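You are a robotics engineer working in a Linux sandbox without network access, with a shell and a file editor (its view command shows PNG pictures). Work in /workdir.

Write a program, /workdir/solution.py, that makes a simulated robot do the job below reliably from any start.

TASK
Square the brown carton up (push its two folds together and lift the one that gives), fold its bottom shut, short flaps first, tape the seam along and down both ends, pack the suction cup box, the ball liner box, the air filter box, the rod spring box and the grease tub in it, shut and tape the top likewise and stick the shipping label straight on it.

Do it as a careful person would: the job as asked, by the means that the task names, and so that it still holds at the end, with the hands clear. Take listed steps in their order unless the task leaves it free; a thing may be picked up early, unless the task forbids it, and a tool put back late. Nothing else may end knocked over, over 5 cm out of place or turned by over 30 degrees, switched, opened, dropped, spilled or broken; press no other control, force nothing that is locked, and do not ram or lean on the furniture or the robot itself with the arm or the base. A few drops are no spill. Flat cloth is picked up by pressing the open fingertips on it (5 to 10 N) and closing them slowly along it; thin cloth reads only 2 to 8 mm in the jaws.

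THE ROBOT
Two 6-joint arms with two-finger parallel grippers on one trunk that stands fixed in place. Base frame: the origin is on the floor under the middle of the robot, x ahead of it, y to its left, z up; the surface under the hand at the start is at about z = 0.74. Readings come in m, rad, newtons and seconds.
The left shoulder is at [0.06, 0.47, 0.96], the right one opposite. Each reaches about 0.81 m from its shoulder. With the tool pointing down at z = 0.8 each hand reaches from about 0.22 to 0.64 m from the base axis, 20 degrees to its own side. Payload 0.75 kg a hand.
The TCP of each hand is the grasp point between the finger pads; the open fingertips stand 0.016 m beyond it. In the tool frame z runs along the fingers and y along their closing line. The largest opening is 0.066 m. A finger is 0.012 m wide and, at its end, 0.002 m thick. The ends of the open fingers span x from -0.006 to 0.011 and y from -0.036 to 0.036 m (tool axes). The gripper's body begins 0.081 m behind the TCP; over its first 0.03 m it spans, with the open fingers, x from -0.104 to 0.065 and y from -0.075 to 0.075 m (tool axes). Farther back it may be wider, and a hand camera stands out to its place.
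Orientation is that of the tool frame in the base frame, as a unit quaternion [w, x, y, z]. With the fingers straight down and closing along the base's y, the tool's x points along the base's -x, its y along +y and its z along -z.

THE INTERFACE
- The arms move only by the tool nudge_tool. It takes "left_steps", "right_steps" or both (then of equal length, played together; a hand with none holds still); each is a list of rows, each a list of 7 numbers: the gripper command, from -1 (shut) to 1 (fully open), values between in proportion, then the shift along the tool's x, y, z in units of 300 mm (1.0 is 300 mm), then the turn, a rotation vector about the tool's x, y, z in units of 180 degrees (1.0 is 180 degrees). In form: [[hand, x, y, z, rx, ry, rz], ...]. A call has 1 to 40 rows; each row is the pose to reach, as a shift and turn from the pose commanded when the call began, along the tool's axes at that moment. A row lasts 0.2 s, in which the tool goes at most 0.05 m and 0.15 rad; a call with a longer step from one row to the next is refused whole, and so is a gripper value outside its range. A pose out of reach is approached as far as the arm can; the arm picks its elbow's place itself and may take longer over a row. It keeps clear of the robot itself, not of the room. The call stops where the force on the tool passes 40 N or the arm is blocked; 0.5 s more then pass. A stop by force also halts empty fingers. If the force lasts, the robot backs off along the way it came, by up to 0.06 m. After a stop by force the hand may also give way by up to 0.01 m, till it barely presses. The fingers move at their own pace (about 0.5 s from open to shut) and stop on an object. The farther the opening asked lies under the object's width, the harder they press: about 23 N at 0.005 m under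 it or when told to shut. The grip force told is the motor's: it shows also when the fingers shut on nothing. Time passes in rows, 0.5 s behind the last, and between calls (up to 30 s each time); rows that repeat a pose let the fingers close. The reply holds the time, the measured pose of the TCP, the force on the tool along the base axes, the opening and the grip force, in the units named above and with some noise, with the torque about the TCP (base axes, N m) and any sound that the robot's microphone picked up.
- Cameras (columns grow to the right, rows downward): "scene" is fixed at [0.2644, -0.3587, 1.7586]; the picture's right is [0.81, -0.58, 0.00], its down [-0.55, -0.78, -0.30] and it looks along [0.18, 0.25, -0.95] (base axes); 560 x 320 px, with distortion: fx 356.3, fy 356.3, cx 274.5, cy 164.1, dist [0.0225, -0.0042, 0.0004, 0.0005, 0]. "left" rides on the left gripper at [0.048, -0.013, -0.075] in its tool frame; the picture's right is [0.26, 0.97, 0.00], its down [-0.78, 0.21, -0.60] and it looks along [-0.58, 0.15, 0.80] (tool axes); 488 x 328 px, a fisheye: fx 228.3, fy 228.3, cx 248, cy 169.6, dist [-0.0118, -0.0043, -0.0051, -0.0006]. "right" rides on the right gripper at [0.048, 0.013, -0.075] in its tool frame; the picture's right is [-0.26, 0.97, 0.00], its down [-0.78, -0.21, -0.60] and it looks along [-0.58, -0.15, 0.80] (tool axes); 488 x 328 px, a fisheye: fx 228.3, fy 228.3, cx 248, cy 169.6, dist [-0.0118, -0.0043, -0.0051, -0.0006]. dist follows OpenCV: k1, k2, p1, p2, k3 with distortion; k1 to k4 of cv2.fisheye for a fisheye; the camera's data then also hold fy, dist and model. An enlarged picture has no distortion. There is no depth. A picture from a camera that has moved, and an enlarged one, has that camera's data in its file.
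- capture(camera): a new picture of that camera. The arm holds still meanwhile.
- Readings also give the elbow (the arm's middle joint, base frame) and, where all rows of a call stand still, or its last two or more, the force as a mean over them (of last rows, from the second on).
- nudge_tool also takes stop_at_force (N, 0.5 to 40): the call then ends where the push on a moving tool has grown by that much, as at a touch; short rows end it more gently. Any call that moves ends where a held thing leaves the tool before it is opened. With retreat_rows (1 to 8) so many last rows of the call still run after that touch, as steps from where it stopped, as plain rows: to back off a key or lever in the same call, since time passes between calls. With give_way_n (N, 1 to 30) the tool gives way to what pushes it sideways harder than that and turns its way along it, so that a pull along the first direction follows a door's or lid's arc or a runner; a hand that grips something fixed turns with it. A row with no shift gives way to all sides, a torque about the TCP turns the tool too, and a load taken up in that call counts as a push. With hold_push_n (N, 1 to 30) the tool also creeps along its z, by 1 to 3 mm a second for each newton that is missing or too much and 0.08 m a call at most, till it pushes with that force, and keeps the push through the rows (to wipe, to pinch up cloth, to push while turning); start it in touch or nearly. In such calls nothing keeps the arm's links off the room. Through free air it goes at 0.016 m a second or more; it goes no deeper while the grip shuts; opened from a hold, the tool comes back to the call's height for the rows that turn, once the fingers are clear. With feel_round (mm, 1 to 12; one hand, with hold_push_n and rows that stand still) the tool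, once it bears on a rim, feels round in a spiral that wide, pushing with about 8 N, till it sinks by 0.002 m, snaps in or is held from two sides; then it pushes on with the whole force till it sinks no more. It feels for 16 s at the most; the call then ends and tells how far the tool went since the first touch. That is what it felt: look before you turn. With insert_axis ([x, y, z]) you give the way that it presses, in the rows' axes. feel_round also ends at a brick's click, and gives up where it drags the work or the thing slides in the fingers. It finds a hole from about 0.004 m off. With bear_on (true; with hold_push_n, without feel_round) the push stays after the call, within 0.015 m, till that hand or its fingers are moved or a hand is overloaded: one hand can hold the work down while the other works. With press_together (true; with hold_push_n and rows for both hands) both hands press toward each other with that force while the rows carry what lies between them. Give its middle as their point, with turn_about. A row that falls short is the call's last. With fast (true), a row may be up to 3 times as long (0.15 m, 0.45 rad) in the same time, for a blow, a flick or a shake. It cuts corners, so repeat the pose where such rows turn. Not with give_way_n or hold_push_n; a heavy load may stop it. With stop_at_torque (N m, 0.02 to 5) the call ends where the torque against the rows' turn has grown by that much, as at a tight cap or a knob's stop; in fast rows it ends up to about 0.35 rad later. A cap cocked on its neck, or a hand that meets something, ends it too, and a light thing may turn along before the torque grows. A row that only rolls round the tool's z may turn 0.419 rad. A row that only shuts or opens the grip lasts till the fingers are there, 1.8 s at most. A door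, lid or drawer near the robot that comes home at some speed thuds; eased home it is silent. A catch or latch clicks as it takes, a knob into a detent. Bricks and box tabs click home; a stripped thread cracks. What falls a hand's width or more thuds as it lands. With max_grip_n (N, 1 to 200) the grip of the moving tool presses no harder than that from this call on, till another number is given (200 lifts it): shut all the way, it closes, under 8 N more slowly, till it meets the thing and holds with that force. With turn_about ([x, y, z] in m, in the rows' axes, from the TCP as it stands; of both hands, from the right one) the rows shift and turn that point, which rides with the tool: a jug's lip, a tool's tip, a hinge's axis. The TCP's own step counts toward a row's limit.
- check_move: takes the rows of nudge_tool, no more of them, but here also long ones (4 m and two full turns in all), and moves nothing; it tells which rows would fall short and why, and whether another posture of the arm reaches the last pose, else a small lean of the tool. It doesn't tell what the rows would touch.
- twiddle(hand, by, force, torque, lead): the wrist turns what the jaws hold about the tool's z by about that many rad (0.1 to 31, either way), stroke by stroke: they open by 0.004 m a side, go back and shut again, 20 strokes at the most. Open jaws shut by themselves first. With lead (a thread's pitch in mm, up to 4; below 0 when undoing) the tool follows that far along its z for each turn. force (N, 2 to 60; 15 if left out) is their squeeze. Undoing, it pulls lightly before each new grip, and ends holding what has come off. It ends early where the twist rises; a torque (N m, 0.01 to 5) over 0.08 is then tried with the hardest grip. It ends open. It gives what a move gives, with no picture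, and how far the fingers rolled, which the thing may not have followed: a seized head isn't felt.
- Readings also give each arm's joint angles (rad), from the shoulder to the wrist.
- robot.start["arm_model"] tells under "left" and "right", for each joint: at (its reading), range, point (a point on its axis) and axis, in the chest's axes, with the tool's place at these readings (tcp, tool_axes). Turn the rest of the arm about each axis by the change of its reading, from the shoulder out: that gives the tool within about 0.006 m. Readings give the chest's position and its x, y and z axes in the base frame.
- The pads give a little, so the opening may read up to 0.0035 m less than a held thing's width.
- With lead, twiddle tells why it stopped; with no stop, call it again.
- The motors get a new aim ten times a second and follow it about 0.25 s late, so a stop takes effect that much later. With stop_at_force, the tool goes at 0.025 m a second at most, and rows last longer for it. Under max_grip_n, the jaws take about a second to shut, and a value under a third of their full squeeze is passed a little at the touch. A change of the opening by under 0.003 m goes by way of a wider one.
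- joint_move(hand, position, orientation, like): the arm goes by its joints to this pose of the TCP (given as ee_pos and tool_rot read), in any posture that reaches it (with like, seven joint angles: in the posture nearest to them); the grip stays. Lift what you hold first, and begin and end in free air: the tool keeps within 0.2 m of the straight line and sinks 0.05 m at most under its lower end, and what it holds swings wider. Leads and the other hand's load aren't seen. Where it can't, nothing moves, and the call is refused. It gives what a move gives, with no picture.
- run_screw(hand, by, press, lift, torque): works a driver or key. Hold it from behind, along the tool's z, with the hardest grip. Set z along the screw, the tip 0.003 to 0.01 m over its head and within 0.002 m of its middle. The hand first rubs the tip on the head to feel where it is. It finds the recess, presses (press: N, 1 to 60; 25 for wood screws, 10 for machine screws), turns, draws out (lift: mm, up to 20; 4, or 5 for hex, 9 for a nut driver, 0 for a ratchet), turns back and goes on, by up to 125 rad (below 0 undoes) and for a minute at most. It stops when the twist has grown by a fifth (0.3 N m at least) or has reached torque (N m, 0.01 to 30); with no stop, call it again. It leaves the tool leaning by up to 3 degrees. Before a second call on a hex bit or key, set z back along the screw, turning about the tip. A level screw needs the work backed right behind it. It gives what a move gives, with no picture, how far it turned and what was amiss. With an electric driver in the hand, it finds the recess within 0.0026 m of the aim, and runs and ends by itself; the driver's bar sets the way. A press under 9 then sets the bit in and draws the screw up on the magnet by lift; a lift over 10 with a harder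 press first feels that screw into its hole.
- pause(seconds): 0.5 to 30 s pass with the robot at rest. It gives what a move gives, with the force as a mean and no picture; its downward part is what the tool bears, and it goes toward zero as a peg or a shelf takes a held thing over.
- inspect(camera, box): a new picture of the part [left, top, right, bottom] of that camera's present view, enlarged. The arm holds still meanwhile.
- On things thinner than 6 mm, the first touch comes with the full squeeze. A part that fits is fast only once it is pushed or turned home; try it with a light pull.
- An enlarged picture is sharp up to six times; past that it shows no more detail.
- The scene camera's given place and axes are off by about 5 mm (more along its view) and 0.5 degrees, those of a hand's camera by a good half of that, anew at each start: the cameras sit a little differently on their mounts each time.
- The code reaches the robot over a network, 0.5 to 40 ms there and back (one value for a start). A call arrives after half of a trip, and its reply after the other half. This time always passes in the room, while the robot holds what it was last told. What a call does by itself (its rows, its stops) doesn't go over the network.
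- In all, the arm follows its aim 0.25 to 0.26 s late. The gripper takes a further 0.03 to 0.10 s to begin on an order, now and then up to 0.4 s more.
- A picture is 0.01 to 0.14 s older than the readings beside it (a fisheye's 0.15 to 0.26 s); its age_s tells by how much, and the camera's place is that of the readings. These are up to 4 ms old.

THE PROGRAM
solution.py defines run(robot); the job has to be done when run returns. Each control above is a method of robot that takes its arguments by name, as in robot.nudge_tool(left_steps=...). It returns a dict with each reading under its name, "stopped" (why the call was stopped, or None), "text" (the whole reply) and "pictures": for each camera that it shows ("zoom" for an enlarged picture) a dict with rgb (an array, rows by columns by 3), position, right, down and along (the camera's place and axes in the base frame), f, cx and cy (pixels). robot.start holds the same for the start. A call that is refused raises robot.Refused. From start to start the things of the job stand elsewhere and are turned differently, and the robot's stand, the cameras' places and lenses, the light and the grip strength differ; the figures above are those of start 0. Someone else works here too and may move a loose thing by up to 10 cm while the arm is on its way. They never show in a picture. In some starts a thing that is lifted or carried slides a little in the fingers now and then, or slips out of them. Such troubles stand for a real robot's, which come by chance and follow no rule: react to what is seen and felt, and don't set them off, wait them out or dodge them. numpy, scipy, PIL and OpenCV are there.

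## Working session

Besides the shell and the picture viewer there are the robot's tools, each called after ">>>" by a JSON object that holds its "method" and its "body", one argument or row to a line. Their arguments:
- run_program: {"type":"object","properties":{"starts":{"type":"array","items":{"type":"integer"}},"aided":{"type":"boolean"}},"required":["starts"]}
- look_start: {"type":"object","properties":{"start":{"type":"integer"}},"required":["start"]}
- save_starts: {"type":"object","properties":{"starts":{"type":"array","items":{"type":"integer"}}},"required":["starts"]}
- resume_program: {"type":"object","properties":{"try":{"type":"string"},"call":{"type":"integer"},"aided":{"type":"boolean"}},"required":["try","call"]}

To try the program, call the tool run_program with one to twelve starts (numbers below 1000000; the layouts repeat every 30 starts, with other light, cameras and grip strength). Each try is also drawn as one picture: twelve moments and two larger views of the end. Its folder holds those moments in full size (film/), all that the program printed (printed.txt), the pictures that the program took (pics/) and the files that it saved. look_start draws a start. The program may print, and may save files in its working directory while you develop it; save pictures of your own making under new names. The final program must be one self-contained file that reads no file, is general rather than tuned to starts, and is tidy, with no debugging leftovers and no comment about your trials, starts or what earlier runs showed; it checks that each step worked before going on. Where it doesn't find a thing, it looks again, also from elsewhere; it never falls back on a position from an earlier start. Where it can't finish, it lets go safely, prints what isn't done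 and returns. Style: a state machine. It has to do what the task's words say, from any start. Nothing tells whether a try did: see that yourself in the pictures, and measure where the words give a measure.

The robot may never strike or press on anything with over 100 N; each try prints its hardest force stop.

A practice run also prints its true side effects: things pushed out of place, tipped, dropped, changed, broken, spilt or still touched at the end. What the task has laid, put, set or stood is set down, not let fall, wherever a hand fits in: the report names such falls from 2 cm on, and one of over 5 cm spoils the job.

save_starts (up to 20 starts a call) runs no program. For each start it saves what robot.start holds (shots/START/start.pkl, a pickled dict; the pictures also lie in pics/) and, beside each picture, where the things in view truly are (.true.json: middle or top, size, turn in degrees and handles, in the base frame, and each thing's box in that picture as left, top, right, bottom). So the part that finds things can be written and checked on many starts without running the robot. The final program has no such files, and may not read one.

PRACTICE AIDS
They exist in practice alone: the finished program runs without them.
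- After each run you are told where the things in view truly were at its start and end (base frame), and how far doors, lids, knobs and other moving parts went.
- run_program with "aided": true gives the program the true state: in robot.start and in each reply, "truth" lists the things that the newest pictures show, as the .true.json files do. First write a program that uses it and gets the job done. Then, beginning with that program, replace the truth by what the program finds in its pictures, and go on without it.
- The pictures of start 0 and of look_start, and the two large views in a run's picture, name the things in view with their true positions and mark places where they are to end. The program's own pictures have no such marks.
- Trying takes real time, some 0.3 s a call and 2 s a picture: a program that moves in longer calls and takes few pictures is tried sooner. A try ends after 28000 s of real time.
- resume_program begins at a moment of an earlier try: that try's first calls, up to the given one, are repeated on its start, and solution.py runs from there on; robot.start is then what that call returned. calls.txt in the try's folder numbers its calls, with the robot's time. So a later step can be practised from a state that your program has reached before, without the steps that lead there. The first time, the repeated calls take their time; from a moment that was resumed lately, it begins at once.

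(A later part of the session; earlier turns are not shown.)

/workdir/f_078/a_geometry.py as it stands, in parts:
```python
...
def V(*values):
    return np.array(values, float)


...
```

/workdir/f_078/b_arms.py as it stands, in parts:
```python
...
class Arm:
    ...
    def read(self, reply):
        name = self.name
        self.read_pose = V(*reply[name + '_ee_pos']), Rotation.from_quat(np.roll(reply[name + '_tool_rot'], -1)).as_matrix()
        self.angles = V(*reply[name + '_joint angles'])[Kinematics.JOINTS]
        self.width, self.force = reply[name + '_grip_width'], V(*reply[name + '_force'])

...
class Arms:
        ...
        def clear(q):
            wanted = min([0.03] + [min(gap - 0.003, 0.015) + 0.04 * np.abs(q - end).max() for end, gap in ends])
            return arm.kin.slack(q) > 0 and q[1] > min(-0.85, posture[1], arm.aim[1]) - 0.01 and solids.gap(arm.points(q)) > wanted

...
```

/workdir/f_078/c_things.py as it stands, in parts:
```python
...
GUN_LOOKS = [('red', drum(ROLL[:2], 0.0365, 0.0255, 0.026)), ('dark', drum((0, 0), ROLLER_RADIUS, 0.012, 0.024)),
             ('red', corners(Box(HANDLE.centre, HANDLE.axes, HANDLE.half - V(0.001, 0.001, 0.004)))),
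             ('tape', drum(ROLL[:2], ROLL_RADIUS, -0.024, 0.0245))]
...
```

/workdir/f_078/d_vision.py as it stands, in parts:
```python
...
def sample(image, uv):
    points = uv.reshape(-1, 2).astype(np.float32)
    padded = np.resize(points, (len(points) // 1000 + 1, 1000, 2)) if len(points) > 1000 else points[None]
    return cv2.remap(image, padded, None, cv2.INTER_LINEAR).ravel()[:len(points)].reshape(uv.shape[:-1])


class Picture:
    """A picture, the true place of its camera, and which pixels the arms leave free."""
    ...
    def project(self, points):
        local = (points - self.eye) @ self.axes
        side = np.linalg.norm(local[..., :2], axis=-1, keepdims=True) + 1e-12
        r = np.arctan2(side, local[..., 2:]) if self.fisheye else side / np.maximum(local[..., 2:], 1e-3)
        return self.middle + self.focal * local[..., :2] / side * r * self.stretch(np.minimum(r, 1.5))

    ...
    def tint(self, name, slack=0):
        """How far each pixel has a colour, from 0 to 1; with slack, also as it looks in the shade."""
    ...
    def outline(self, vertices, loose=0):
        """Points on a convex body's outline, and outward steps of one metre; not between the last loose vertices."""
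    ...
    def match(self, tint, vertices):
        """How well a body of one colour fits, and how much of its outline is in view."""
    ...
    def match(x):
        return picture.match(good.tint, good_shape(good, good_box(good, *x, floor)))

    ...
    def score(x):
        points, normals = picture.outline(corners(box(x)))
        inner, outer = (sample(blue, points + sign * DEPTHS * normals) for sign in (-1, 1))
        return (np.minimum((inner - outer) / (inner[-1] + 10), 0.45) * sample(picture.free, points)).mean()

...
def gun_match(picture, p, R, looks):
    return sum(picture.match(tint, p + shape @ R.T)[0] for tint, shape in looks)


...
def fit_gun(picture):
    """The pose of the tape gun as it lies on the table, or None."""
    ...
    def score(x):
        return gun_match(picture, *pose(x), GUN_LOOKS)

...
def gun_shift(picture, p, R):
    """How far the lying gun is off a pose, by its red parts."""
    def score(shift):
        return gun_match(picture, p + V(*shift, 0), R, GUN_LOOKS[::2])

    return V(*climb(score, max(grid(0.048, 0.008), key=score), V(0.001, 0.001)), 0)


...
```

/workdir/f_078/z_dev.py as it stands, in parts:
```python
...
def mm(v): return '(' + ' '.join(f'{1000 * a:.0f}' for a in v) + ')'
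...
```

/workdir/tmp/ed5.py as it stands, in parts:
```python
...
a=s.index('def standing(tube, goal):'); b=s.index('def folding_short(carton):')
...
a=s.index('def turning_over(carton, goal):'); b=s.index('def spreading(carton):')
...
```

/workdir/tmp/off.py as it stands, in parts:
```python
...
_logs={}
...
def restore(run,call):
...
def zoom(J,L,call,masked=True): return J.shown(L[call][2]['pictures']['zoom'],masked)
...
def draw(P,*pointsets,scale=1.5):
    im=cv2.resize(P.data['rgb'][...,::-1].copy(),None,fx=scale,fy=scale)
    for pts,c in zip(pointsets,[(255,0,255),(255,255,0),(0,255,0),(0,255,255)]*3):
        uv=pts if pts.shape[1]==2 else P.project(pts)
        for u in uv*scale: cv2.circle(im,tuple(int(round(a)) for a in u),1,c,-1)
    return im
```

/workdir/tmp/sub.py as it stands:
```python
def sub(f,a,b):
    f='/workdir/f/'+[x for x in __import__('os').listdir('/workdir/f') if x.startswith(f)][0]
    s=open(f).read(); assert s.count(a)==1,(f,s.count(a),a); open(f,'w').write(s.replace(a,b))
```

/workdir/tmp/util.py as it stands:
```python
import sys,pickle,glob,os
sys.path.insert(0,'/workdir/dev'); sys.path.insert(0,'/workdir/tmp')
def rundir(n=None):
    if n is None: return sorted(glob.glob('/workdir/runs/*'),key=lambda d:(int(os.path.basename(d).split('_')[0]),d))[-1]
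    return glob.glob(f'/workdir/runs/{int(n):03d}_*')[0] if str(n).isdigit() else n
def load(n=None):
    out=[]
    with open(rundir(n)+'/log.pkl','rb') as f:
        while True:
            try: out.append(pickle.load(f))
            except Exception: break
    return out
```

```bash
cd /workdir && sed -n 225,262p f/e_moves.py; a=$(grep -n "== .* tape " runs/078_start48/out.txt | head -1 | cut -d: -f1); sed -n "$((a-12)),+48p" runs/078_start48/out.txt | cut -c1-170
```

```text
            [stroke(0.05, right=[raised(held, 0.024), flap_press(carton, 0.042, 0.05, 0)]),
             stroke(0.1, 2, right=flap_press(carton, 0.042, 0.05, OPEN)),
             stroke(0.04, 1, right=[flap_press(carton, across, up, OPEN) for across, up in landing]),
             stroke(0.1, 2, left=pinch(72, 0.012)), home(stroke(0.05, left=pinch(72, 0.012, 0.05))),
             on_top(stroke(0.03, 1, right=flap_press(carton, 0, -0.018, OPEN)), 'right', carton),
             home(stroke(0.12, left=raised(pinch(60, 0.012, 0.09), 0.05)))])


def pressing(carton, across, depth, opening):
    """The right hand comes down on flaps that stand half shut."""
    return [stroke(0.1, 1, right=[flap_press(carton, across, up, opening) for up in (0.1, 0.06)]),
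            on_top(stroke(0.035, 1, right=flap_press(carton, across, -depth, opening)), 'right', carton)]


def straddling(carton, lean):
    """The left hand presses both long flaps down at the near end."""
    key = tip_at(carton.at(0.07, 0, CARD / 2), leaning(carton.along, lean, carton.along), OPEN)
    return [stroke(0.1, 1, left=[(key[0] + carton.along * 0.04 + UP * 0.07, *key[1:]), raised(key, 0.018)]),
            on_top(stroke(0.03, 1, left=raised(key, -0.022)), 'left', carton)]


def carrying(keys, carton, goal):
    """Both hands, at these keys on the carton, slide it to a goal."""
    def moved(share):
        place = mix(carton, goal, share)
        turn = rotz(place.yaw - carton.yaw)
        return [(place.centre + turn @ (p - carton.centre), turn @ R) for p, R in keys]

    return [together(0.025, [moved(0.5), moved(1)], 2)]


def steadying(carton, lean):
    """The left hand presses on the left flap, out of the gun's way."""
    toward = carton.across * cosd(40) + carton.along * sind(40)
    key = tip_at(carton.at(0, 0.05, CARD / 2), leaning(toward, lean, toward), 0)
    return [stroke(0.1, left=[raised(key, 0.08), raised(key, 0.02)]), stroke(0.03, 1, left=raised(key, -0.025))]


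  216 s R (201 -471 1066) lag(0 -1 2) F(2 2 3) w66 
  217 SEE tape gun (549 -489 772) yaw 16.0 q 0.00 cpu 0.3
  218 s R (531 -379 1011) lag(-1 -2 -1) F(-5 -3 -1) w66 
  219 s R (484 -535 854) lag(0 -0 1) F(1 -0 2) w66 
  220 m R (485 -534 799) lag(1 0 1) F(1 -1 1) w55 
  221 HAND tape gun (-0 2)
  222 m R (484 -534 799) lag(0 0 0) F(1 0 2) w55 >> C(393 -152 922)145
  223 m R (484 -534 753) lag(-0 -1 -0) F(1 -0 2) w55 
  224 m R (483 -534 753) lag(-0 -0 -1) F(1 -0 2) w55 
  225 m R (482 -535 752) lag(-2 -1 -1) F(-0 -1 5) w22 
  227 m R (596 -502 906) lag(-3 -4 -6) F(-9 1 -5) w22 >> GUN(614 -469 890)30/42
  228 m R (597 -502 1010) lag(-1 -3 -10) F(5 -1 -4) w22 >> GUN(617 -469 999)25/34
== 229 tape t=331 cpu=21
  231 m R (348 -313 992) lag(0 -2 -3) F(3 5 -5) w22 >> GUN(359 -356 990)-48/91
  232 m R (348 -312 992) lag(0 -2 -2) F(2 3 -5) w22 
  SEAT Seat(droop=52.0, along=-0.192, across=-0.009) {'name': 'red tape gun', 'centre': [0.359, -0.356, 0.991], 'size': [0.307, 0.125, 0.058], 'yaw': -48.0, 'tilt': 91, '
  234 SEE carton (398 -152) yaw 146 skew -1 flaps [90. 90. 90. 90.] ERR (5 1) 0.9 true lb90 lw88 fb88 bb90 bw92 rb90 lt-0 ft4 q 0.49 cpu 0.5
  WAY (0, 55)
  235 m R (457 -251 1293) lag(5 1 -10) F(-3 0 -6) w22 >> GUN(472 -278 1259)-5/102
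  236 m R (528 -219 1148) lag(1 -1 -7) F(-5 -3 -6) w22 >> GUN(534 -250 1113)-44/88
  237 m R (527 -218 1149) lag(1 0 -6) F(-4 -2 -8) w22 
  238 m R (560 -242 1046) lag(-1 -1 -2) F(-9 -1 -6) w22 >> GUN(559 -267 1006)-137/89
  239 m R (534 -221 1046) lag(-2 4 -2) F(12 -1 -2) w22 >> GUN(536 -247 1007)-53/89
  240 m R (517 -210 1098) lag(-4 4 -5) F(7 -3 -6) w22 rip rip rip >> GUN(523 -239 1062)-41/89
  241 m R (494 -202 1112) lag(4 -8 3) F(6 1 2) w22 rip >> GUN(502 -233 1078)-39/89
  242 m R (429 -153 1117) lag(1 -2 8) F(5 2 5) w23 rip >> GUN(441 -188 1086)-44/85 fb90
  243 m L (367 17 981) lag(0 -2 -1) F(3 -6 -0) w66 >> C(395 -150 922)145
  245 s L (425 -110 1005) lag(-0 0 1) F(-6 7 0) w66 
  246 m L (426 -111 948) lag(0 -0 4) F(1 -2 3) w0 
  247 m L (431 -115 929) lag(5 -4 29) F(1 -1 11) w0 
  249 m R (230 -19 1082) lag(1 -1 -1) F(1 -6 -0) w22 snap rip rip rip rip rip >> GUN(253 -58 1069)-36/89
  250 m R (136 44 976) lag(1 -1 -2) F(3 -9 -2) w22 rip >> GUN(161 6 989)-36/89
  251 m R (161 23 972) lag(-10 2 -6) F(-7 10 -6) w22 rip >> C(402 -156 922)148 GUN(186 -15 984)-35/90
  252 m R (163 23 928) lag(-8 2 1) F(-4 2 -2) w22 rip rip >> GUN(186 -15 939)-36/90
  253 m R (168 22 1109) lag(-3 1 -6) F(0 1 -7) w22 snap >> GUN(194 -18 1100)-37/89
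  254 m R (369 -111 1218) lag(-2 2 -2) F(-5 -4 -10) w22 >> GUN(382 -147 1187)-39/89
  255 m L (425 -110 995) lag(-0 -0 -4) F(-0 -1 -4) w0 
  ROLL rrrrrsrrrrrrrrrs
  256 m R (346 -149 1284) lag(-1 2 -3) F(-1 0 -7) w22 >> GUN(363 -181 1250)-19/97
  258 m R (561 -502 1123) lag(0 -1 3) F(-2 0 -4) w22 >> GUN(589 -470 1115)18/27
  259 m R (587 -504 970) lag(1 -0 5) F(-1 -1 -2) w22 >> GUN(612 -473 953)22/40
  260 m R (488 -532 759) lag(4 1 5) F(1 0 2) w22 >> GUN(520 -504 773)16/3
  261 m R (488 -533 759) lag(4 0 5) F(0 -0 2) w50 >> GUN(521 -507 769)16/0
  262 m R (486 -533 878) lag(2 -0 4) F(0 0 -4) w50 
== 262 check_tape t=431 cpu=23
  263 s L (331 358 1035) lag(0 -2 2) F(4 -1 2) w0 >> W(356 -224 871)-32/90 ft0
  264 SEE carton (407 -156) yaw 149 skew -2 flaps [90. 90. 90. 90.] ERR (7 -1) 0.7 true rw88 rt-0 rb90 ft0 q 0.42 cpu 0.7
  TAPE [ 1  1  1 43 40 38 33]
  266 s L (274 -49 983) lag(-2 0 1) F(-3 7 -2) w0 >> C(400 -155 916)148
```

```bash
cd /workdir && grep -n "def on_top" -A12 f/e_moves.py; grep -n "def on_flap" -A10 f/e_moves.py; grep -n "def flap_press" -A8 f/e_moves.py; for d in runs/078_start*; do echo $d $(grep -B3 "== .* hold_flaps" $d/out.txt | grep " m R" | cut -c1-50 | tr '\n' ' '); done; grep -n "def gun_shift" -A16 f/d_vision.py; for d in runs/07[238]_start*; do echo $d $(grep "HAND tape\|SEAT" $d/out.txt | sed 's/.*HAND tape gun//; s/SEAT Seat(droop=\([0-9.]*\), along=\([-0-9.]\{6\}\).*/[\1 \2]/' | tr '\n' ' '); done
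```

```text
37:def on_top(part, hand, carton):
38-    """The same stroke, after which a hand has to rest on the shut flaps."""
39-    return part._replace(check=(lambda arms: -0.008 < arms[hand].tip[2] - carton.crease < 0.016, 'the flaps do not lie shut'))
40-
41-
42-def keys_of(strokes, hand):
43-    return [key for part in strokes for key in part.ways.get(hand, [])]
44-
45-
46-def mix(start, end, share):
47-    """A carton or tube part of the way from one place to another."""
48-    return end._replace(x=start.x + share * (end.x - start.x), y=start.y + share * (end.y - start.y),
49-                        yaw=start.yaw + share * wrap(end.yaw - start.yaw))
27:def on_flap(part, hand):
28-    """The same stroke, after which a hand has to have a flap between its fingers."""
29-    return part._replace(check=(lambda arms: arms[hand].width > 0.001, 'the fingers have missed the flap'))
30-
31-
32-def on_ends(part):
33-    """The same stroke, after which the carton has to be between the hands."""
34-    return part._replace(check=(lambda arms: norm(arms.left.tip - arms.right.tip) > 0.227, 'the carton is not between the hands'))
35-
36-
37-def on_top(part, hand, carton):
190:def flap_press(carton, across, up, opening):
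191-    """The right hand's fingertips on the long flaps."""
192-    return tip_at(carton.at(-0.03, across, CARD / 2 + up), leaning(carton.along, 0, carton.along), opening)
193-
194-
195-def folding_left(carton):
196-    """The right hand holds the short flaps down and the left one pinches the left flap; it folds it; the right hand takes it over."""
197-    def pinch(angle, opening=0.0, back=0.0, press=0.0):
198-        return flap_pinch(carton, 'left', angle, opening, back, press)
runs/078_start35 232 m R (430 -159 923) lag(1 6 17) F(2 3 18) w65 609 m R (463 -153 844) lag(2 6 14) F(0 1 12) w65
runs/078_start36 229 m R (423 -160 924) lag(3 5 18) F(1 2 18) w64 596 m R (471 -150 845) lag(3 5 15) F(1 1 12) w65
runs/078_start37
runs/078_start38 226 m R (425 -151 923) lag(1 6 17) F(1 3 17) w66 614 m R (466 -148 844) lag(2 6 14) F(1 1 10) w65
runs/078_start45 202 m R (423 -155 924) lag(1 6 18) F(-1 2 18) w6 246 m R (406 -153 984) lag(1 0 0) F(0 0 1) w66 247 m R (408 -149 924) lag(3 3 18) F(1 2 19) w65 290 m R (388 -141 983) lag(-0 1 -1) F(2 3 2) w66 291 m R (391 -138 924) lag(3 3 18) F(1 2 20) w65 633 m R (468 -145 845) lag(3 6 15) F(-1 2 13) w6 677 m R (451 -138 911) lag(-0 1 3) F(0 -1 2) w66 678 m R (457 -132 848) lag(5 6 18) F(0 0 14) w66 691 m R (429 -174 909) lag(-1 0 1) F(-0 0 3) w66 692 m R (434 -168 845) lag(4 5 15) F(-1 -1 16) w 736 m R (405 -180 908) lag(1 -1 0) F(1 -0 2) w66 737 m R (410 -176 845) lag(5 2 15) F(-2 -1 18) w 780 m R (443 -143 910) lag(-0 0 2) F(-0 -0 2) w6 781 m R (448 -138 848) lag(5 5 18) F(1 0 15) w66 794 m R (422 -176 911) lag(1 -0 3) F(-0 0 2) w66 795 m R (429 -170 847) lag(7 5 17) F(1 -1 16) w6 809 m R (395 -204 909) lag(0 -0 1) F(-0 0 2) w66 810 m R (400 -200 845) lag(4 3 15) F(-1 -3 20) w
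runs/078_start48 208 m R (429 -158 925) lag(2 5 19) F(0 2 20) w66 284 m R (432 -170 984) lag(1 0 -0) F(5 2 2) w66 285 m R (435 -168 924) lag(3 2 19) F(0 1 20) w66 652 m R (466 -152 845) lag(2 6 15) F(-1 0 15) w6
runs/078_start52
runs/078_start55 252 m R (426 -162 919) lag(2 4 13) F(-0 1 12) w6 651 m R (467 -145 843) lag(3 3 13) F(-1 0 10) w6
runs/078_start57 278 m R (428 -162 924) lag(3 5 18) F(1 3 19) w66 649 m R (468 -149 844) lag(4 5 14) F(-1 1 13) w6
runs/078_start70 209 m R (430 -160 924) lag(3 5 18) F(0 3 20) w65 563 m R (465 -150 844) lag(2 7 14) F(-0 2 14) w6
runs/078_start73 238 m R (423 -159 923) lag(2 6 17) F(1 3 19) w65 589 m R (467 -146 845) lag(2 6 15) F(1 3 11) w64
runs/078_start77 233 m R (423 -156 924) lag(3 6 18) F(0 3 18) w65 582 m R (464 -147 845) lag(2 5 15) F(-1 2 12) w6
285:def gun_shift(picture, p, R):
286-    """How far the lying gun is off a pose, by its red parts."""
287-    def score(shift):
288-        return gun_match(picture, p + V(*shift, 0), R, GUN_LOOKS[::2])
289-
290-    return V(*climb(score, max(grid(0.048, 0.008), key=score), V(0.001, 0.001)), 0)
291-
292-
293-def box_lines(boxes, eye, hiders=None):
294-    """Points on the long edges of thin boxes that show from the eye, and the way that each edge runs."""
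295-    points, runs = [], []
296-    for box in boxes:
297-        for axis, other in ((0, 2), (2, 0)):
298-            line = np.linspace(-1, 1, int(box.half[axis] / 0.004) + 3)[1:-1, None] * box.half[axis] * box.axes[:, axis]
299-            for s, t in itertools.product((1, -1), repeat=2):
300-                points.append(box.centre + line + s * box.half[1] * box.axes[:, 1] + t * box.half[other] * box.axes[:, other])
301-                runs.append(np.broadcast_to(box.axes[:, axis], line.shape))
runs/072_start0 (-32 -16) (1 -2) [50.625 -0.196] (3 -2) [52.125 -0.198] (2 -1) [50.625 -0.197]
runs/072_start1 (6 -0) [50.125 -0.195] (6 -0) [54.25 -0.196]
runs/072_start11 (3 -2) [50.125 -0.198] (3 -2) [51.125 -0.194]
runs/072_start15
runs/072_start16 (1 1) [54.5 -0.194] (0 0) [50.625 -0.198]
runs/072_start19 (2 -2) [54.375 -0.194] (2 -2) [53.75 -0.195]
runs/072_start20 (4 -6) [48.125 -0.203] (-6 -6) [53.125 -0.201]
runs/072_start23 (4 -4) [52.25 -0.195] (-5 -6) [51.75 -0.204]
runs/072_start5 (0 -0) [53.25 -0.197]
runs/072_start6 (-2 2) [53.0 -0.196]
runs/072_start7 (1 2) [54.25 -0.195]
runs/072_start8 (2 4) [52.5 -0.195]
runs/073_start18
runs/073_start21 (-14 0) [53.75 -0.202] (2 -2) [52.5 -0.195]
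runs/073_start22 (-1 -1) [54.0 -0.194] (-2 -0) [54.25 -0.193] (-1 -0) [51.875 -0.193]
runs/073_start25 (1 -5) [54.375 -0.197]
runs/073_start26 (0 2) [53.5 -0.200] (1 0) [47.25 -0.206] (2 0) [47.125 -0.207]
runs/073_start27
runs/073_start28 (-2 -2) [54.125 -0.198] (-4 2) [54.25 -0.198]
runs/073_start29 (4 -8) [49.0 -0.196] (4 -7) [52.375 -0.194]
runs/073_start39 (2 -2) [54.25 -0.197] (2 -1) [54.0 -0.196]
runs/073_start40 (2 -6)
runs/073_start43
runs/073_start47 (4 -2) SEAT Seat(droop=48.75, along=-0.2, across=-0.012) {'name': 'red tape gun', 'centre': [0.411, -0.33, 1.057], 'size': [0.307, 0.125, 0.058], 'yaw': -19.0, 'tilt': 90, 'foot_top_z': [0.942, 1.171], 'handles': [[0.322, -0.3, 1.075]]} (5 -2) [50.0 -0.195] (4 -2) (4 -2) [49.25 -0.194] (5 -2) (4 -2)
runs/078_start35 (-21 0) (-22 0) [61.75 -0.211] (-16 0) [62.625 -0.210]
runs/078_start36 (2 -5) [51.0 -0.197] (1 -5) [54.375 -0.197]
runs/078_start37
runs/078_start38 (5 8) [53.0 -0.188] (3 6) [50.375 -0.198]
runs/078_start45 (6 -3) [19.625 -0.191] (5 -3) [22.5 -0.192] (4 -4) [45.25 -0.196] (6 -3) [13.625 -0.188] (6 -3) [31.25 -0.190] (5 -3) [22.25 -0.193] (5 -4) [14.75 -0.189]
runs/078_start48 (-0 2) [52.0 -0.192] (-0 2) [52.25 -0.198] (-0 2) [53.625 -0.197]
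runs/078_start52
runs/078_start55 (-28 -8) (-34 -8) [55.25 -0.196] (-26 -8) (-24 -8) [61.25 -0.213]
runs/078_start57 (6 -1) [54.125 -0.194] (7 -1) [53.625 -0.194]
runs/078_start70 (-1 -1) [54.5 -0.199] (-1 -1) [54.5 -0.200]
runs/078_start73 (3 1) [52.875 -0.193] (3 2) [54.25 -0.194]
runs/078_start77 (-3 -1) [53.75 -0.196] (-2 -1) [49.75 -0.198]
```

```bash
cd /workdir && grep "HAND tape" runs/078_start35/out.txt runs/078_start55/out.txt runs/073_start21/out.txt runs/078_start70/out.txt; sed -n 1,92p f/d_vision.py; sed -n 114,135p f/d_vision.py
```

```text
runs/078_start35/out.txt:  245 HAND tape gun (-21 0)
runs/078_start35/out.txt:  255 HAND tape gun (-22 0)
runs/078_start35/out.txt:  622 HAND tape gun (-16 0)
runs/078_start55/out.txt:  268 HAND tape gun (-28 -8)
runs/078_start55/out.txt:  281 HAND tape gun (-34 -8)
runs/078_start55/out.txt:  662 HAND tape gun (-26 -8)
runs/078_start55/out.txt:  673 HAND tape gun (-24 -8)
runs/073_start21/out.txt:  242 HAND tape gun (-14 0)
runs/073_start21/out.txt:  638 HAND tape gun (2 -2)
runs/078_start70/out.txt:  222 HAND tape gun (-1 -1)
runs/078_start70/out.txt:  576 HAND tape gun (-1 -1)


# ---------------------------------------------------------------- pictures

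# hue, its tolerance and the least strength, in the plane of log(red / green) and log(green / blue)
TINTS = {'teal': (174, 14, 0.28), 'green': (142, 16, 0.25), 'blue': (235, 20, 0.3), 'red': (6, 20, 0.45),
         'yellow': (82, 11, 0.62), 'tape': (58, 24, 0.66)}
SHADE = {'teal': 14, 'green': 16}
DEPTHS = V(0.0005, 0.001, 0.002, 0.004)[:, None, None]
BINS = 12


def ramp(value):
    return np.clip(value + 0.5, 0, 1).astype(np.float32)


def sample(image, uv):
    points = uv.reshape(-1, 2).astype(np.float32)
    padded = np.resize(points, (len(points) // 1000 + 1, 1000, 2)) if len(points) > 1000 else points[None]
    return cv2.remap(image, padded, None, cv2.INTER_LINEAR).ravel()[:len(points)].reshape(uv.shape[:-1])


class Picture:
    """A picture, the true place of its camera, and which pixels the arms leave free."""

    def __init__(self, data, turn, shift, blockers=()):
        self.data, self.size = data, V(*data['rgb'].shape[1::-1])
        self.focal, self.middle = V(data['f'], data.get('fy', data['f'])), V(data['cx'], data['cy'])
        self.fisheye, self.dist = data.get('model') == 'fisheye', data.get('dist', np.zeros(5))
        self.place(turn, shift)
        self.rgb = cv2.GaussianBlur(data['rgb'].astype(np.float32), (0, 0), 0.7)
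        log = np.log(self.rgb + 8)
        self.colour = np.dstack([log.mean(2), log[..., 0] - log[..., 1], log[..., 1] - log[..., 2]])
        self.free, self.cache = np.ones(log.shape[:2], np.float32), {}
        if blockers:
            grid = np.dstack(np.meshgrid(*[np.linspace(0, n, int(n / 5)) for n in self.size]))
            hidden = Solids(blockers).hide(self.eye + 1.5 * self.rays(grid).reshape(-1, 3), self.eye, 0.003)
            self.free = cv2.resize(1 - hidden.reshape(grid.shape[:2]).astype(np.float32), log.shape[1::-1])
        if self.fisheye:
            fingers = self.tint('dark') * ramp((0.25 - np.hypot(self.colour[..., 1], self.colour[..., 2])) / 0.1)
            self.free *= 1 - cv2.dilate(cv2.erode(fingers, np.ones((5, 5))), np.ones((11, 11)))
        self.free[:3] = self.free[-3:] = self.free[:, :3] = self.free[:, -3:] = 0

    def place(self, turn, shift):
        self.eye = self.data['position'] + shift
        self.axes = turn @ np.column_stack([self.data[name] for name in ('right', 'down', 'along')])

    def stretch(self, r):
        k = self.dist
        return 1 + r * r * (k[0] + r * r * (k[1] + r * r * (k[2] + r * r * k[3] if self.fisheye else k[4])))

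    def project(self, points):
        local = (points - self.eye) @ self.axes
        side = np.linalg.norm(local[..., :2], axis=-1, keepdims=True) + 1e-12
        r = np.arctan2(side, local[..., 2:]) if self.fisheye else side / np.maximum(local[..., 2:], 1e-3)
        return self.middle + self.focal * local[..., :2] / side * r * self.stretch(np.minimum(r, 1.5))

    def rays(self, uv):
        plane = (uv - self.middle) / self.focal
        r = seen = np.linalg.norm(plane, axis=-1, keepdims=True) + 1e-12
        for _ in range(6):
            r = seen / self.stretch(np.minimum(r, 1.5))
        angle = r if self.fisheye else np.arctan(r)
        return np.concatenate([plane / seen * np.sin(angle), np.cos(angle)], -1) @ self.axes.T

    def on_plane(self, uv, z):
        ray = self.rays(uv)
        return self.eye + ray * (z - self.eye[2]) / ray[..., 2:]

    def tint(self, name, slack=0):
        """How far each pixel has a colour, from 0 to 1; with slack, also as it looks in the shade."""
        if (name, slack) not in self.cache:
            _, a, b = self.colour.transpose(2, 0, 1)
            strength = np.hypot(a, b)
            if name == 'dark':
                level = ramp((48 - self.rgb.max(2) + 0.65 * self.rgb.min(2)) / 36)
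            else:
                hue, tolerance, least = TINTS[name]
                off = abs(wrap(np.degrees(np.arctan2(b, a)) - hue + slack / 2))
                glare = np.interp(self.rgb.max(2), (180, 250), (1, 1 if name == 'tape' else 0.6))
                level = ramp((tolerance + slack - off) / 8) * ramp((strength - least * glare) / 0.2)
            if name in TINTS:
                filled = np.zeros_like(level)
                for contour in cv2.findContours((level > 0.4).astype(np.uint8), cv2.RETR_EXTERNAL, cv2.CHAIN_APPROX_SIMPLE)[0]:
                    hull = cv2.convexHull(contour)
                    if cv2.contourArea(contour) > 0.55 * cv2.contourArea(hull) > 0:
                        cv2.fillConvexPoly(filled, hull, 1.0)
                level = np.maximum(level, cv2.erode(filled, np.ones((3, 3))))
            self.cache[name, slack] = level
        return self.cache[name, slack]

    def blobs(self, shown, z):

    def contrast(self, tint, points, normals):
        """For points of an outline: by how much more the colour shows inside than outside, and whether they are in view."""
        level, free = self.tint(tint, SHADE.get(tint, 0)), sample(self.free, points)
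        steps = DEPTHS.reshape(-1, *[1] * points.ndim) * normals
        return (sample(level, points - steps) - sample(level, points + steps)).mean(0) * free, free

    def match(self, tint, vertices):
        """How well a body of one colour fits, and how much of its outline is in view."""
        points, normals = self.outline(vertices)
        contrast, free = self.contrast(tint, points, normals)
        step = normals / norm(normals[0])
        inner, outer = (cv2.remap(self.colour, (points + s * step).astype(np.float32)[None], None, cv2.INTER_LINEAR)[0] for s in (-1, 1))
        sharp = np.linalg.norm(inner - outer, axis=1) * sample(self.tint(tint, SHADE.get(tint, 0)), points - 4 * step) * free
        return (contrast + np.sqrt(sharp)).mean() / 1.6, free.mean()

    def edges(self, blur):
        """For each direction across it, how much of an edge runs through each pixel: up to 0.9, below 0 on bare ground."""
        if blur not in self.cache:
            smooth = cv2.GaussianBlur(self.colour * np.float32([1, 4, 3]), (0, 0), blur)
            gx, gy = (cv2.Sobel(smooth, cv2.CV_32F, *order) * (blur + 0.7) / 8 for order in ((1, 0), (0, 1)))
            xx, xy, yy = (gx * gx).sum(2), (gx * gy).sum(2), (gy * gy).sum(2)
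```

```bash
cd /workdir && cat > tmp/m3.py <<'E'
import sys; sys.path.insert(0,'/workdir/tmp')
from off import *
ims=[]
for run,call in (('078_start35',245),('078_start55',662),('078_start70',222)):
    J,L=restore(run,call)
    # gun pose
    k=max(i for i in range(call) if L[i][0]=='inspect'); J.gun=fit_gun(zoom(*restore(run,k),k)); p,R=J.gun
    data=L[call][2]['pictures']['right']; arm=J.arms.right
    (p0,R0),(p1,R1)=arm.read_pose,arm.pose
    P=Picture(data,R1@R0.T,p1+R1@R0.T@(data['position']-p0)-data['position'])
    s=gun_shift(P,p,R); print(s,[P.match(t,p+sh@R.T) for t,sh in GUN_LOOKS],[P.match(t,p+s+sh@R.T) for t,sh in GUN_LOOKS])
    im=draw(P,*[P.outline(p+sh@R.T)[0] for t,sh in GUN_LOOKS[::2]],*[P.outline(p+s+sh@R.T)[0] for t,sh in GUN_LOOKS[::2]],scale=1.3)
    m=cv2.resize((np.dstack([P.tint('red'),P.free*0.4,P.free*0.4])[...,::-1]*255).astype(np.uint8),im.shape[1::-1])
    ims.append(np.hstack([im,m]))
cv2.imwrite('/workdir/tmp/a.png',np.vstack(ims))
E
python3 tmp/m3.py
```

```text
[-0.021  0.     0.   ] [(np.float32(0.13975321), np.float32(0.5138889)), (np.float32(0.0), np.float32(0.0)), (np.float32(0.29760966), np.float32(0.9728764)), (np.float32(0.048876893), np.float32(0.5265215))] [(np.float32(0.041540265), np.float32(0.6944444)), (np.float32(0.0), np.float32(0.0)), (np.float32(0.6746108), np.float32(1.0)), (np.float32(0.031595483), np.float32(0.6049032))]
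[-0.026 -0.008  0.   ] [(np.float32(0.0873984), np.float32(0.5138889)), (np.float32(0.0), np.float32(0.0)), (np.float32(0.27664647), np.float32(0.97464234)), (np.float32(0.0042551314), np.float32(0.52627015))] [(np.float32(0.047502972), np.float32(0.7055108)), (np.float32(0.0), np.float32(0.0)), (np.float32(0.5894969), np.float32(0.8805255)), (np.float32(0.02816516), np.float32(0.57850444))]
[-0.001 -0.001  0.   ] [(np.float32(0.20099345), np.float32(0.48177084)), (np.float32(0.0), np.float32(0.0)), (np.float32(0.71160924), np.float32(0.9460002)), (np.float32(0.005483718), np.float32(0.45640537))] [(np.float32(0.2941395), np.float32(0.5)), (np.float32(0.0), np.float32(0.0)), (np.float32(0.7495369), np.float32(0.94030774)), (np.float32(0.00047568165), np.float32(0.45857123))]
```

View /workdir/tmp/a.png

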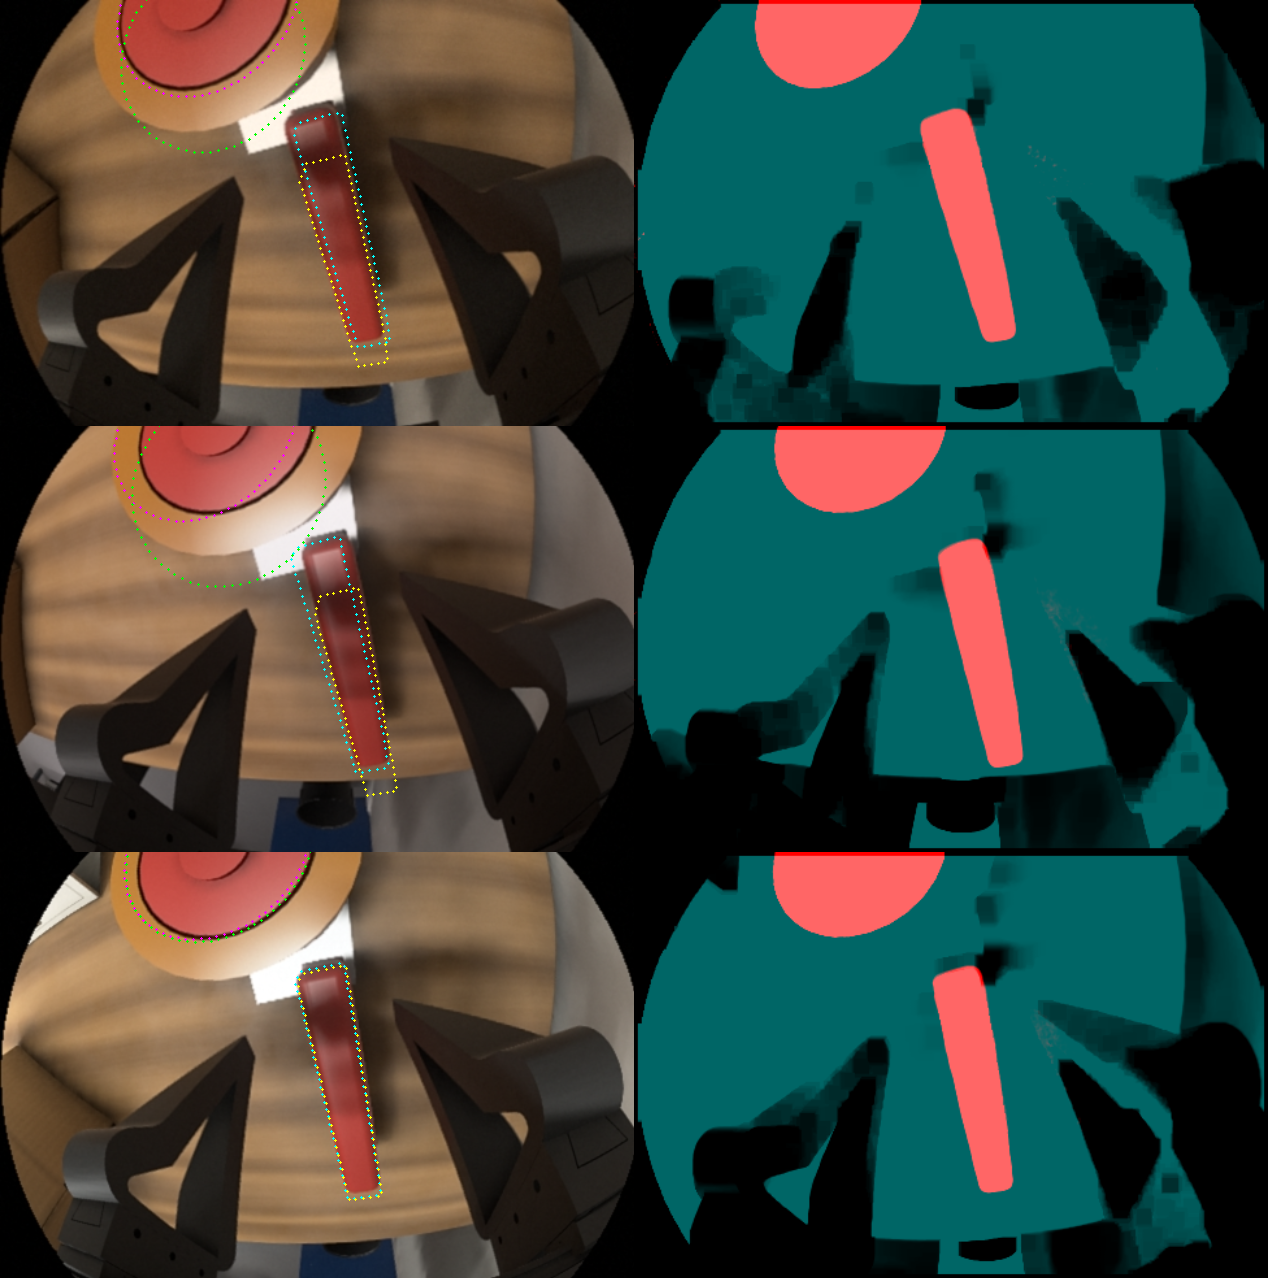

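```bash
cd /workdir/tmp && cat > m4.py <<'E'
from sub import sub
sub('d_','''    def score(shift):
        return gun_match(picture, p + V(*shift, 0), R, GUN_LOOKS[::2])
''','''    def score(shift):
        place = p + V(*shift, 0)
        covered = [picture.cover(tint, place + shape @ R.T) for tint, shape in GUN_LOOKS[::2]]
        return gun_match(picture, place, R, GUN_LOOKS[::2]) + sum(covered)
''')
sub('d_','''    def edges(self, blur):''','''    def cover(self, tint, vertices):
        """How much of a body, just inside its corners, shows its colour."""
        uv = self.project(0.9 * vertices + 0.1 * vertices.mean(0))
        free = sample(self.free, uv)
        return sample(self.tint(tint), uv) @ free / (free.sum() + 1)

    def edges(self, blur):''')
E
python3 m4.py; cat > m5.py <<'E'
import sys,re; sys.path.insert(0,'/workdir/tmp')
from off import *
import off
for d in sorted(glob.glob('/workdir/runs/07[238]_start*')):
  run=os.path.basename(d); out=[]
  for call,a,b in re.findall(r'(\d+) HAND tape gun \((-?\d+) (-?\d+)\)',open(d+'/out.txt').read()):
    call=int(call); J,L=restore(run,call)
    k=max(i for i in range(call) if L[i][0]=='inspect'); g=fit_gun(zoom(*restore(run,k),k))
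    if g is None: continue
    p,R=g
    data=L[call][2]['pictures']['right']; arm=J.arms.right
    (p0,R0),(p1,R1)=arm.read_pose,arm.pose
    P=Picture(data,R1@R0.T,p1+R1@R0.T@(data['position']-p0)-data['position'])
    s=gun_shift(P,p,R); out.append(f'({a} {b})->{mm((s@R)[:2])}')
  off._logs.clear(); print(run,*out,flush=True)
E
time python3 m5.py
```

```text
072_start0 (-32 -16)->(4 -2) (1 -2)->(4 -2) (3 -2)->(4 -2) (2 -1)->(4 -2)
072_start1 (6 -0)->(5 2) (6 -0)->(5 0)
072_start11 (3 -2)->(0 -2) (3 -2)->(1 -3)
072_start15
072_start16 (1 1)->(1 1) (0 0)->(1 0)
072_start19 (2 -2)->(3 -4) (2 -2)->(3 -4)
072_start20 (4 -6)->(3 -5) (-6 -6)->(3 -6)
072_start23 (4 -4)->(3 -3) (-5 -6)->(2 -4)
072_start5 (0 -0)->(1 -0)
072_start6 (-2 2)->(-1 2)
072_start7 (1 2)->(2 0)
072_start8 (2 4)->(3 3)
073_start18
073_start21 (-14 0)->(2 -3) (2 -2)->(2 -2)
073_start22 (-1 -1)->(-2 -0) (-2 -0)->(-2 0) (-1 -0)->(-1 -0)
073_start25 (1 -5)->(-1 -5)
073_start26 (0 2)->(4 2) (1 0)->(2 2) (2 0)->(2 2)
073_start27
073_start28 (-2 -2)->(-2 -1) (-4 2)->(-3 2)
073_start29 (4 -8)->(2 -7) (4 -7)->(3 -8)
073_start39 (2 -2)->(2 -1) (2 -1)->(2 -1)
073_start40 (2 -6)->(2 -6)
073_start43
073_start47 (4 -2)->(4 -2) (5 -2)->(4 -3) (4 -2)->(4 -2) (4 -2)->(2 -1) (5 -2)->(2 -1) (4 -2)->(3 -1)
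078_start35 (-21 0)->(4 3) (-22 0)->(3 3) (-16 0)->(26 3)
078_start36 (2 -5)->(1 -5) (1 -5)->(0 -5)
078_start37
078_start38 (5 8)->(4 5) (3 6)->(3 5)
078_start45 (6 -3)->(4 -2) (5 -3)->(4 -1) (4 -4)->(4 -2) (6 -3)->(4 -2) (6 -3)->(4 -2) (5 -3)->(3 -2) (5 -4)->(4 -3)
078_start48 (-0 2)->(0 2) (-0 2)->(0 3) (-0 2)->(1 3)
078_start52
078_start55 (-28 -8)->(-1 -4) (-34 -8)->(7 -2) (-26 -8)->(-1 -3) (-24 -8)->(7 -2)
078_start57 (6 -1)->(7 -3) (7 -1)->(8 -3)
078_start70 (-1 -1)->(3 -0) (-1 -1)->(3 -1)
078_start73 (3 1)->(3 2) (3 2)->(3 2)
078_start77 (-3 -1)->(3 -1) (-2 -1)->(3 0)
real	0m20.570s
user	0m19.779s
sys	0m0.719s
```

```bash
cd /workdir && sed -i "s/(('078_start35',245),('078_start55',662),('078_start70',222))/(('078_start35',622),('078_start57',int(sys.argv[1])))/" tmp/m3.py && python3 tmp/m3.py $(grep "HAND tape" runs/078_start57/out.txt | head -1 | awk '{print $1}'); grep -B6 -A2 "622 HAND" runs/078_start35/out.txt | cut -c1-150
```

```text
[0.025 0.008 0.   ] [(np.float32(0.16574433), np.float32(0.51692706)), (np.float32(0.0), np.float32(0.0)), (np.float32(0.29226086), np.float32(0.9730819)), (np.float32(0.04505366), np.float32(0.52536345))] [(np.float32(0.073191576), np.float32(0.3172743)), (np.float32(0.0), np.float32(0.0)), (np.float32(0.59268355), np.float32(0.9948976)), (np.float32(0.022526057), np.float32(0.43429154))]
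[0.008 0.    0.   ] [(np.float32(0.059901834), np.float32(0.5138889)), (np.float32(0.0), np.float32(0.0)), (np.float32(0.14784782), np.float32(0.76112854)), (np.float32(0.003609513), np.float32(0.38581404))] [(np.float32(0.22922716), np.float32(0.44444445)), (np.float32(0.0), np.float32(0.0)), (np.float32(0.31199542), np.float32(0.75752044)), (np.float32(0.0033979414), np.float32(0.38770077))]
  616 m R (405 -240 948) lag(-0 2 -0) F(5 4 1) w66 
== 616 take_gun t=982 cpu=64
  617 s R (201 -469 1066) lag(0 1 2) F(2 2 2) w66 
  618 SEE tape gun (530 -467 772) yaw 10.5 q 0.00 cpu 0.3
  620 s R (461 -505 853) lag(-1 1 -1) F(-5 1 -0) w66 
  621 m R (462 -504 799) lag(0 2 0) F(2 1 2) w55 
  622 HAND tape gun (-16 0)
  623 m R (461 -506 798) lag(-0 0 -1) F(0 -0 2) w55 
  624 m R (450 -507 753) lag(-1 -1 -1) F(1 0 2) w55 
```

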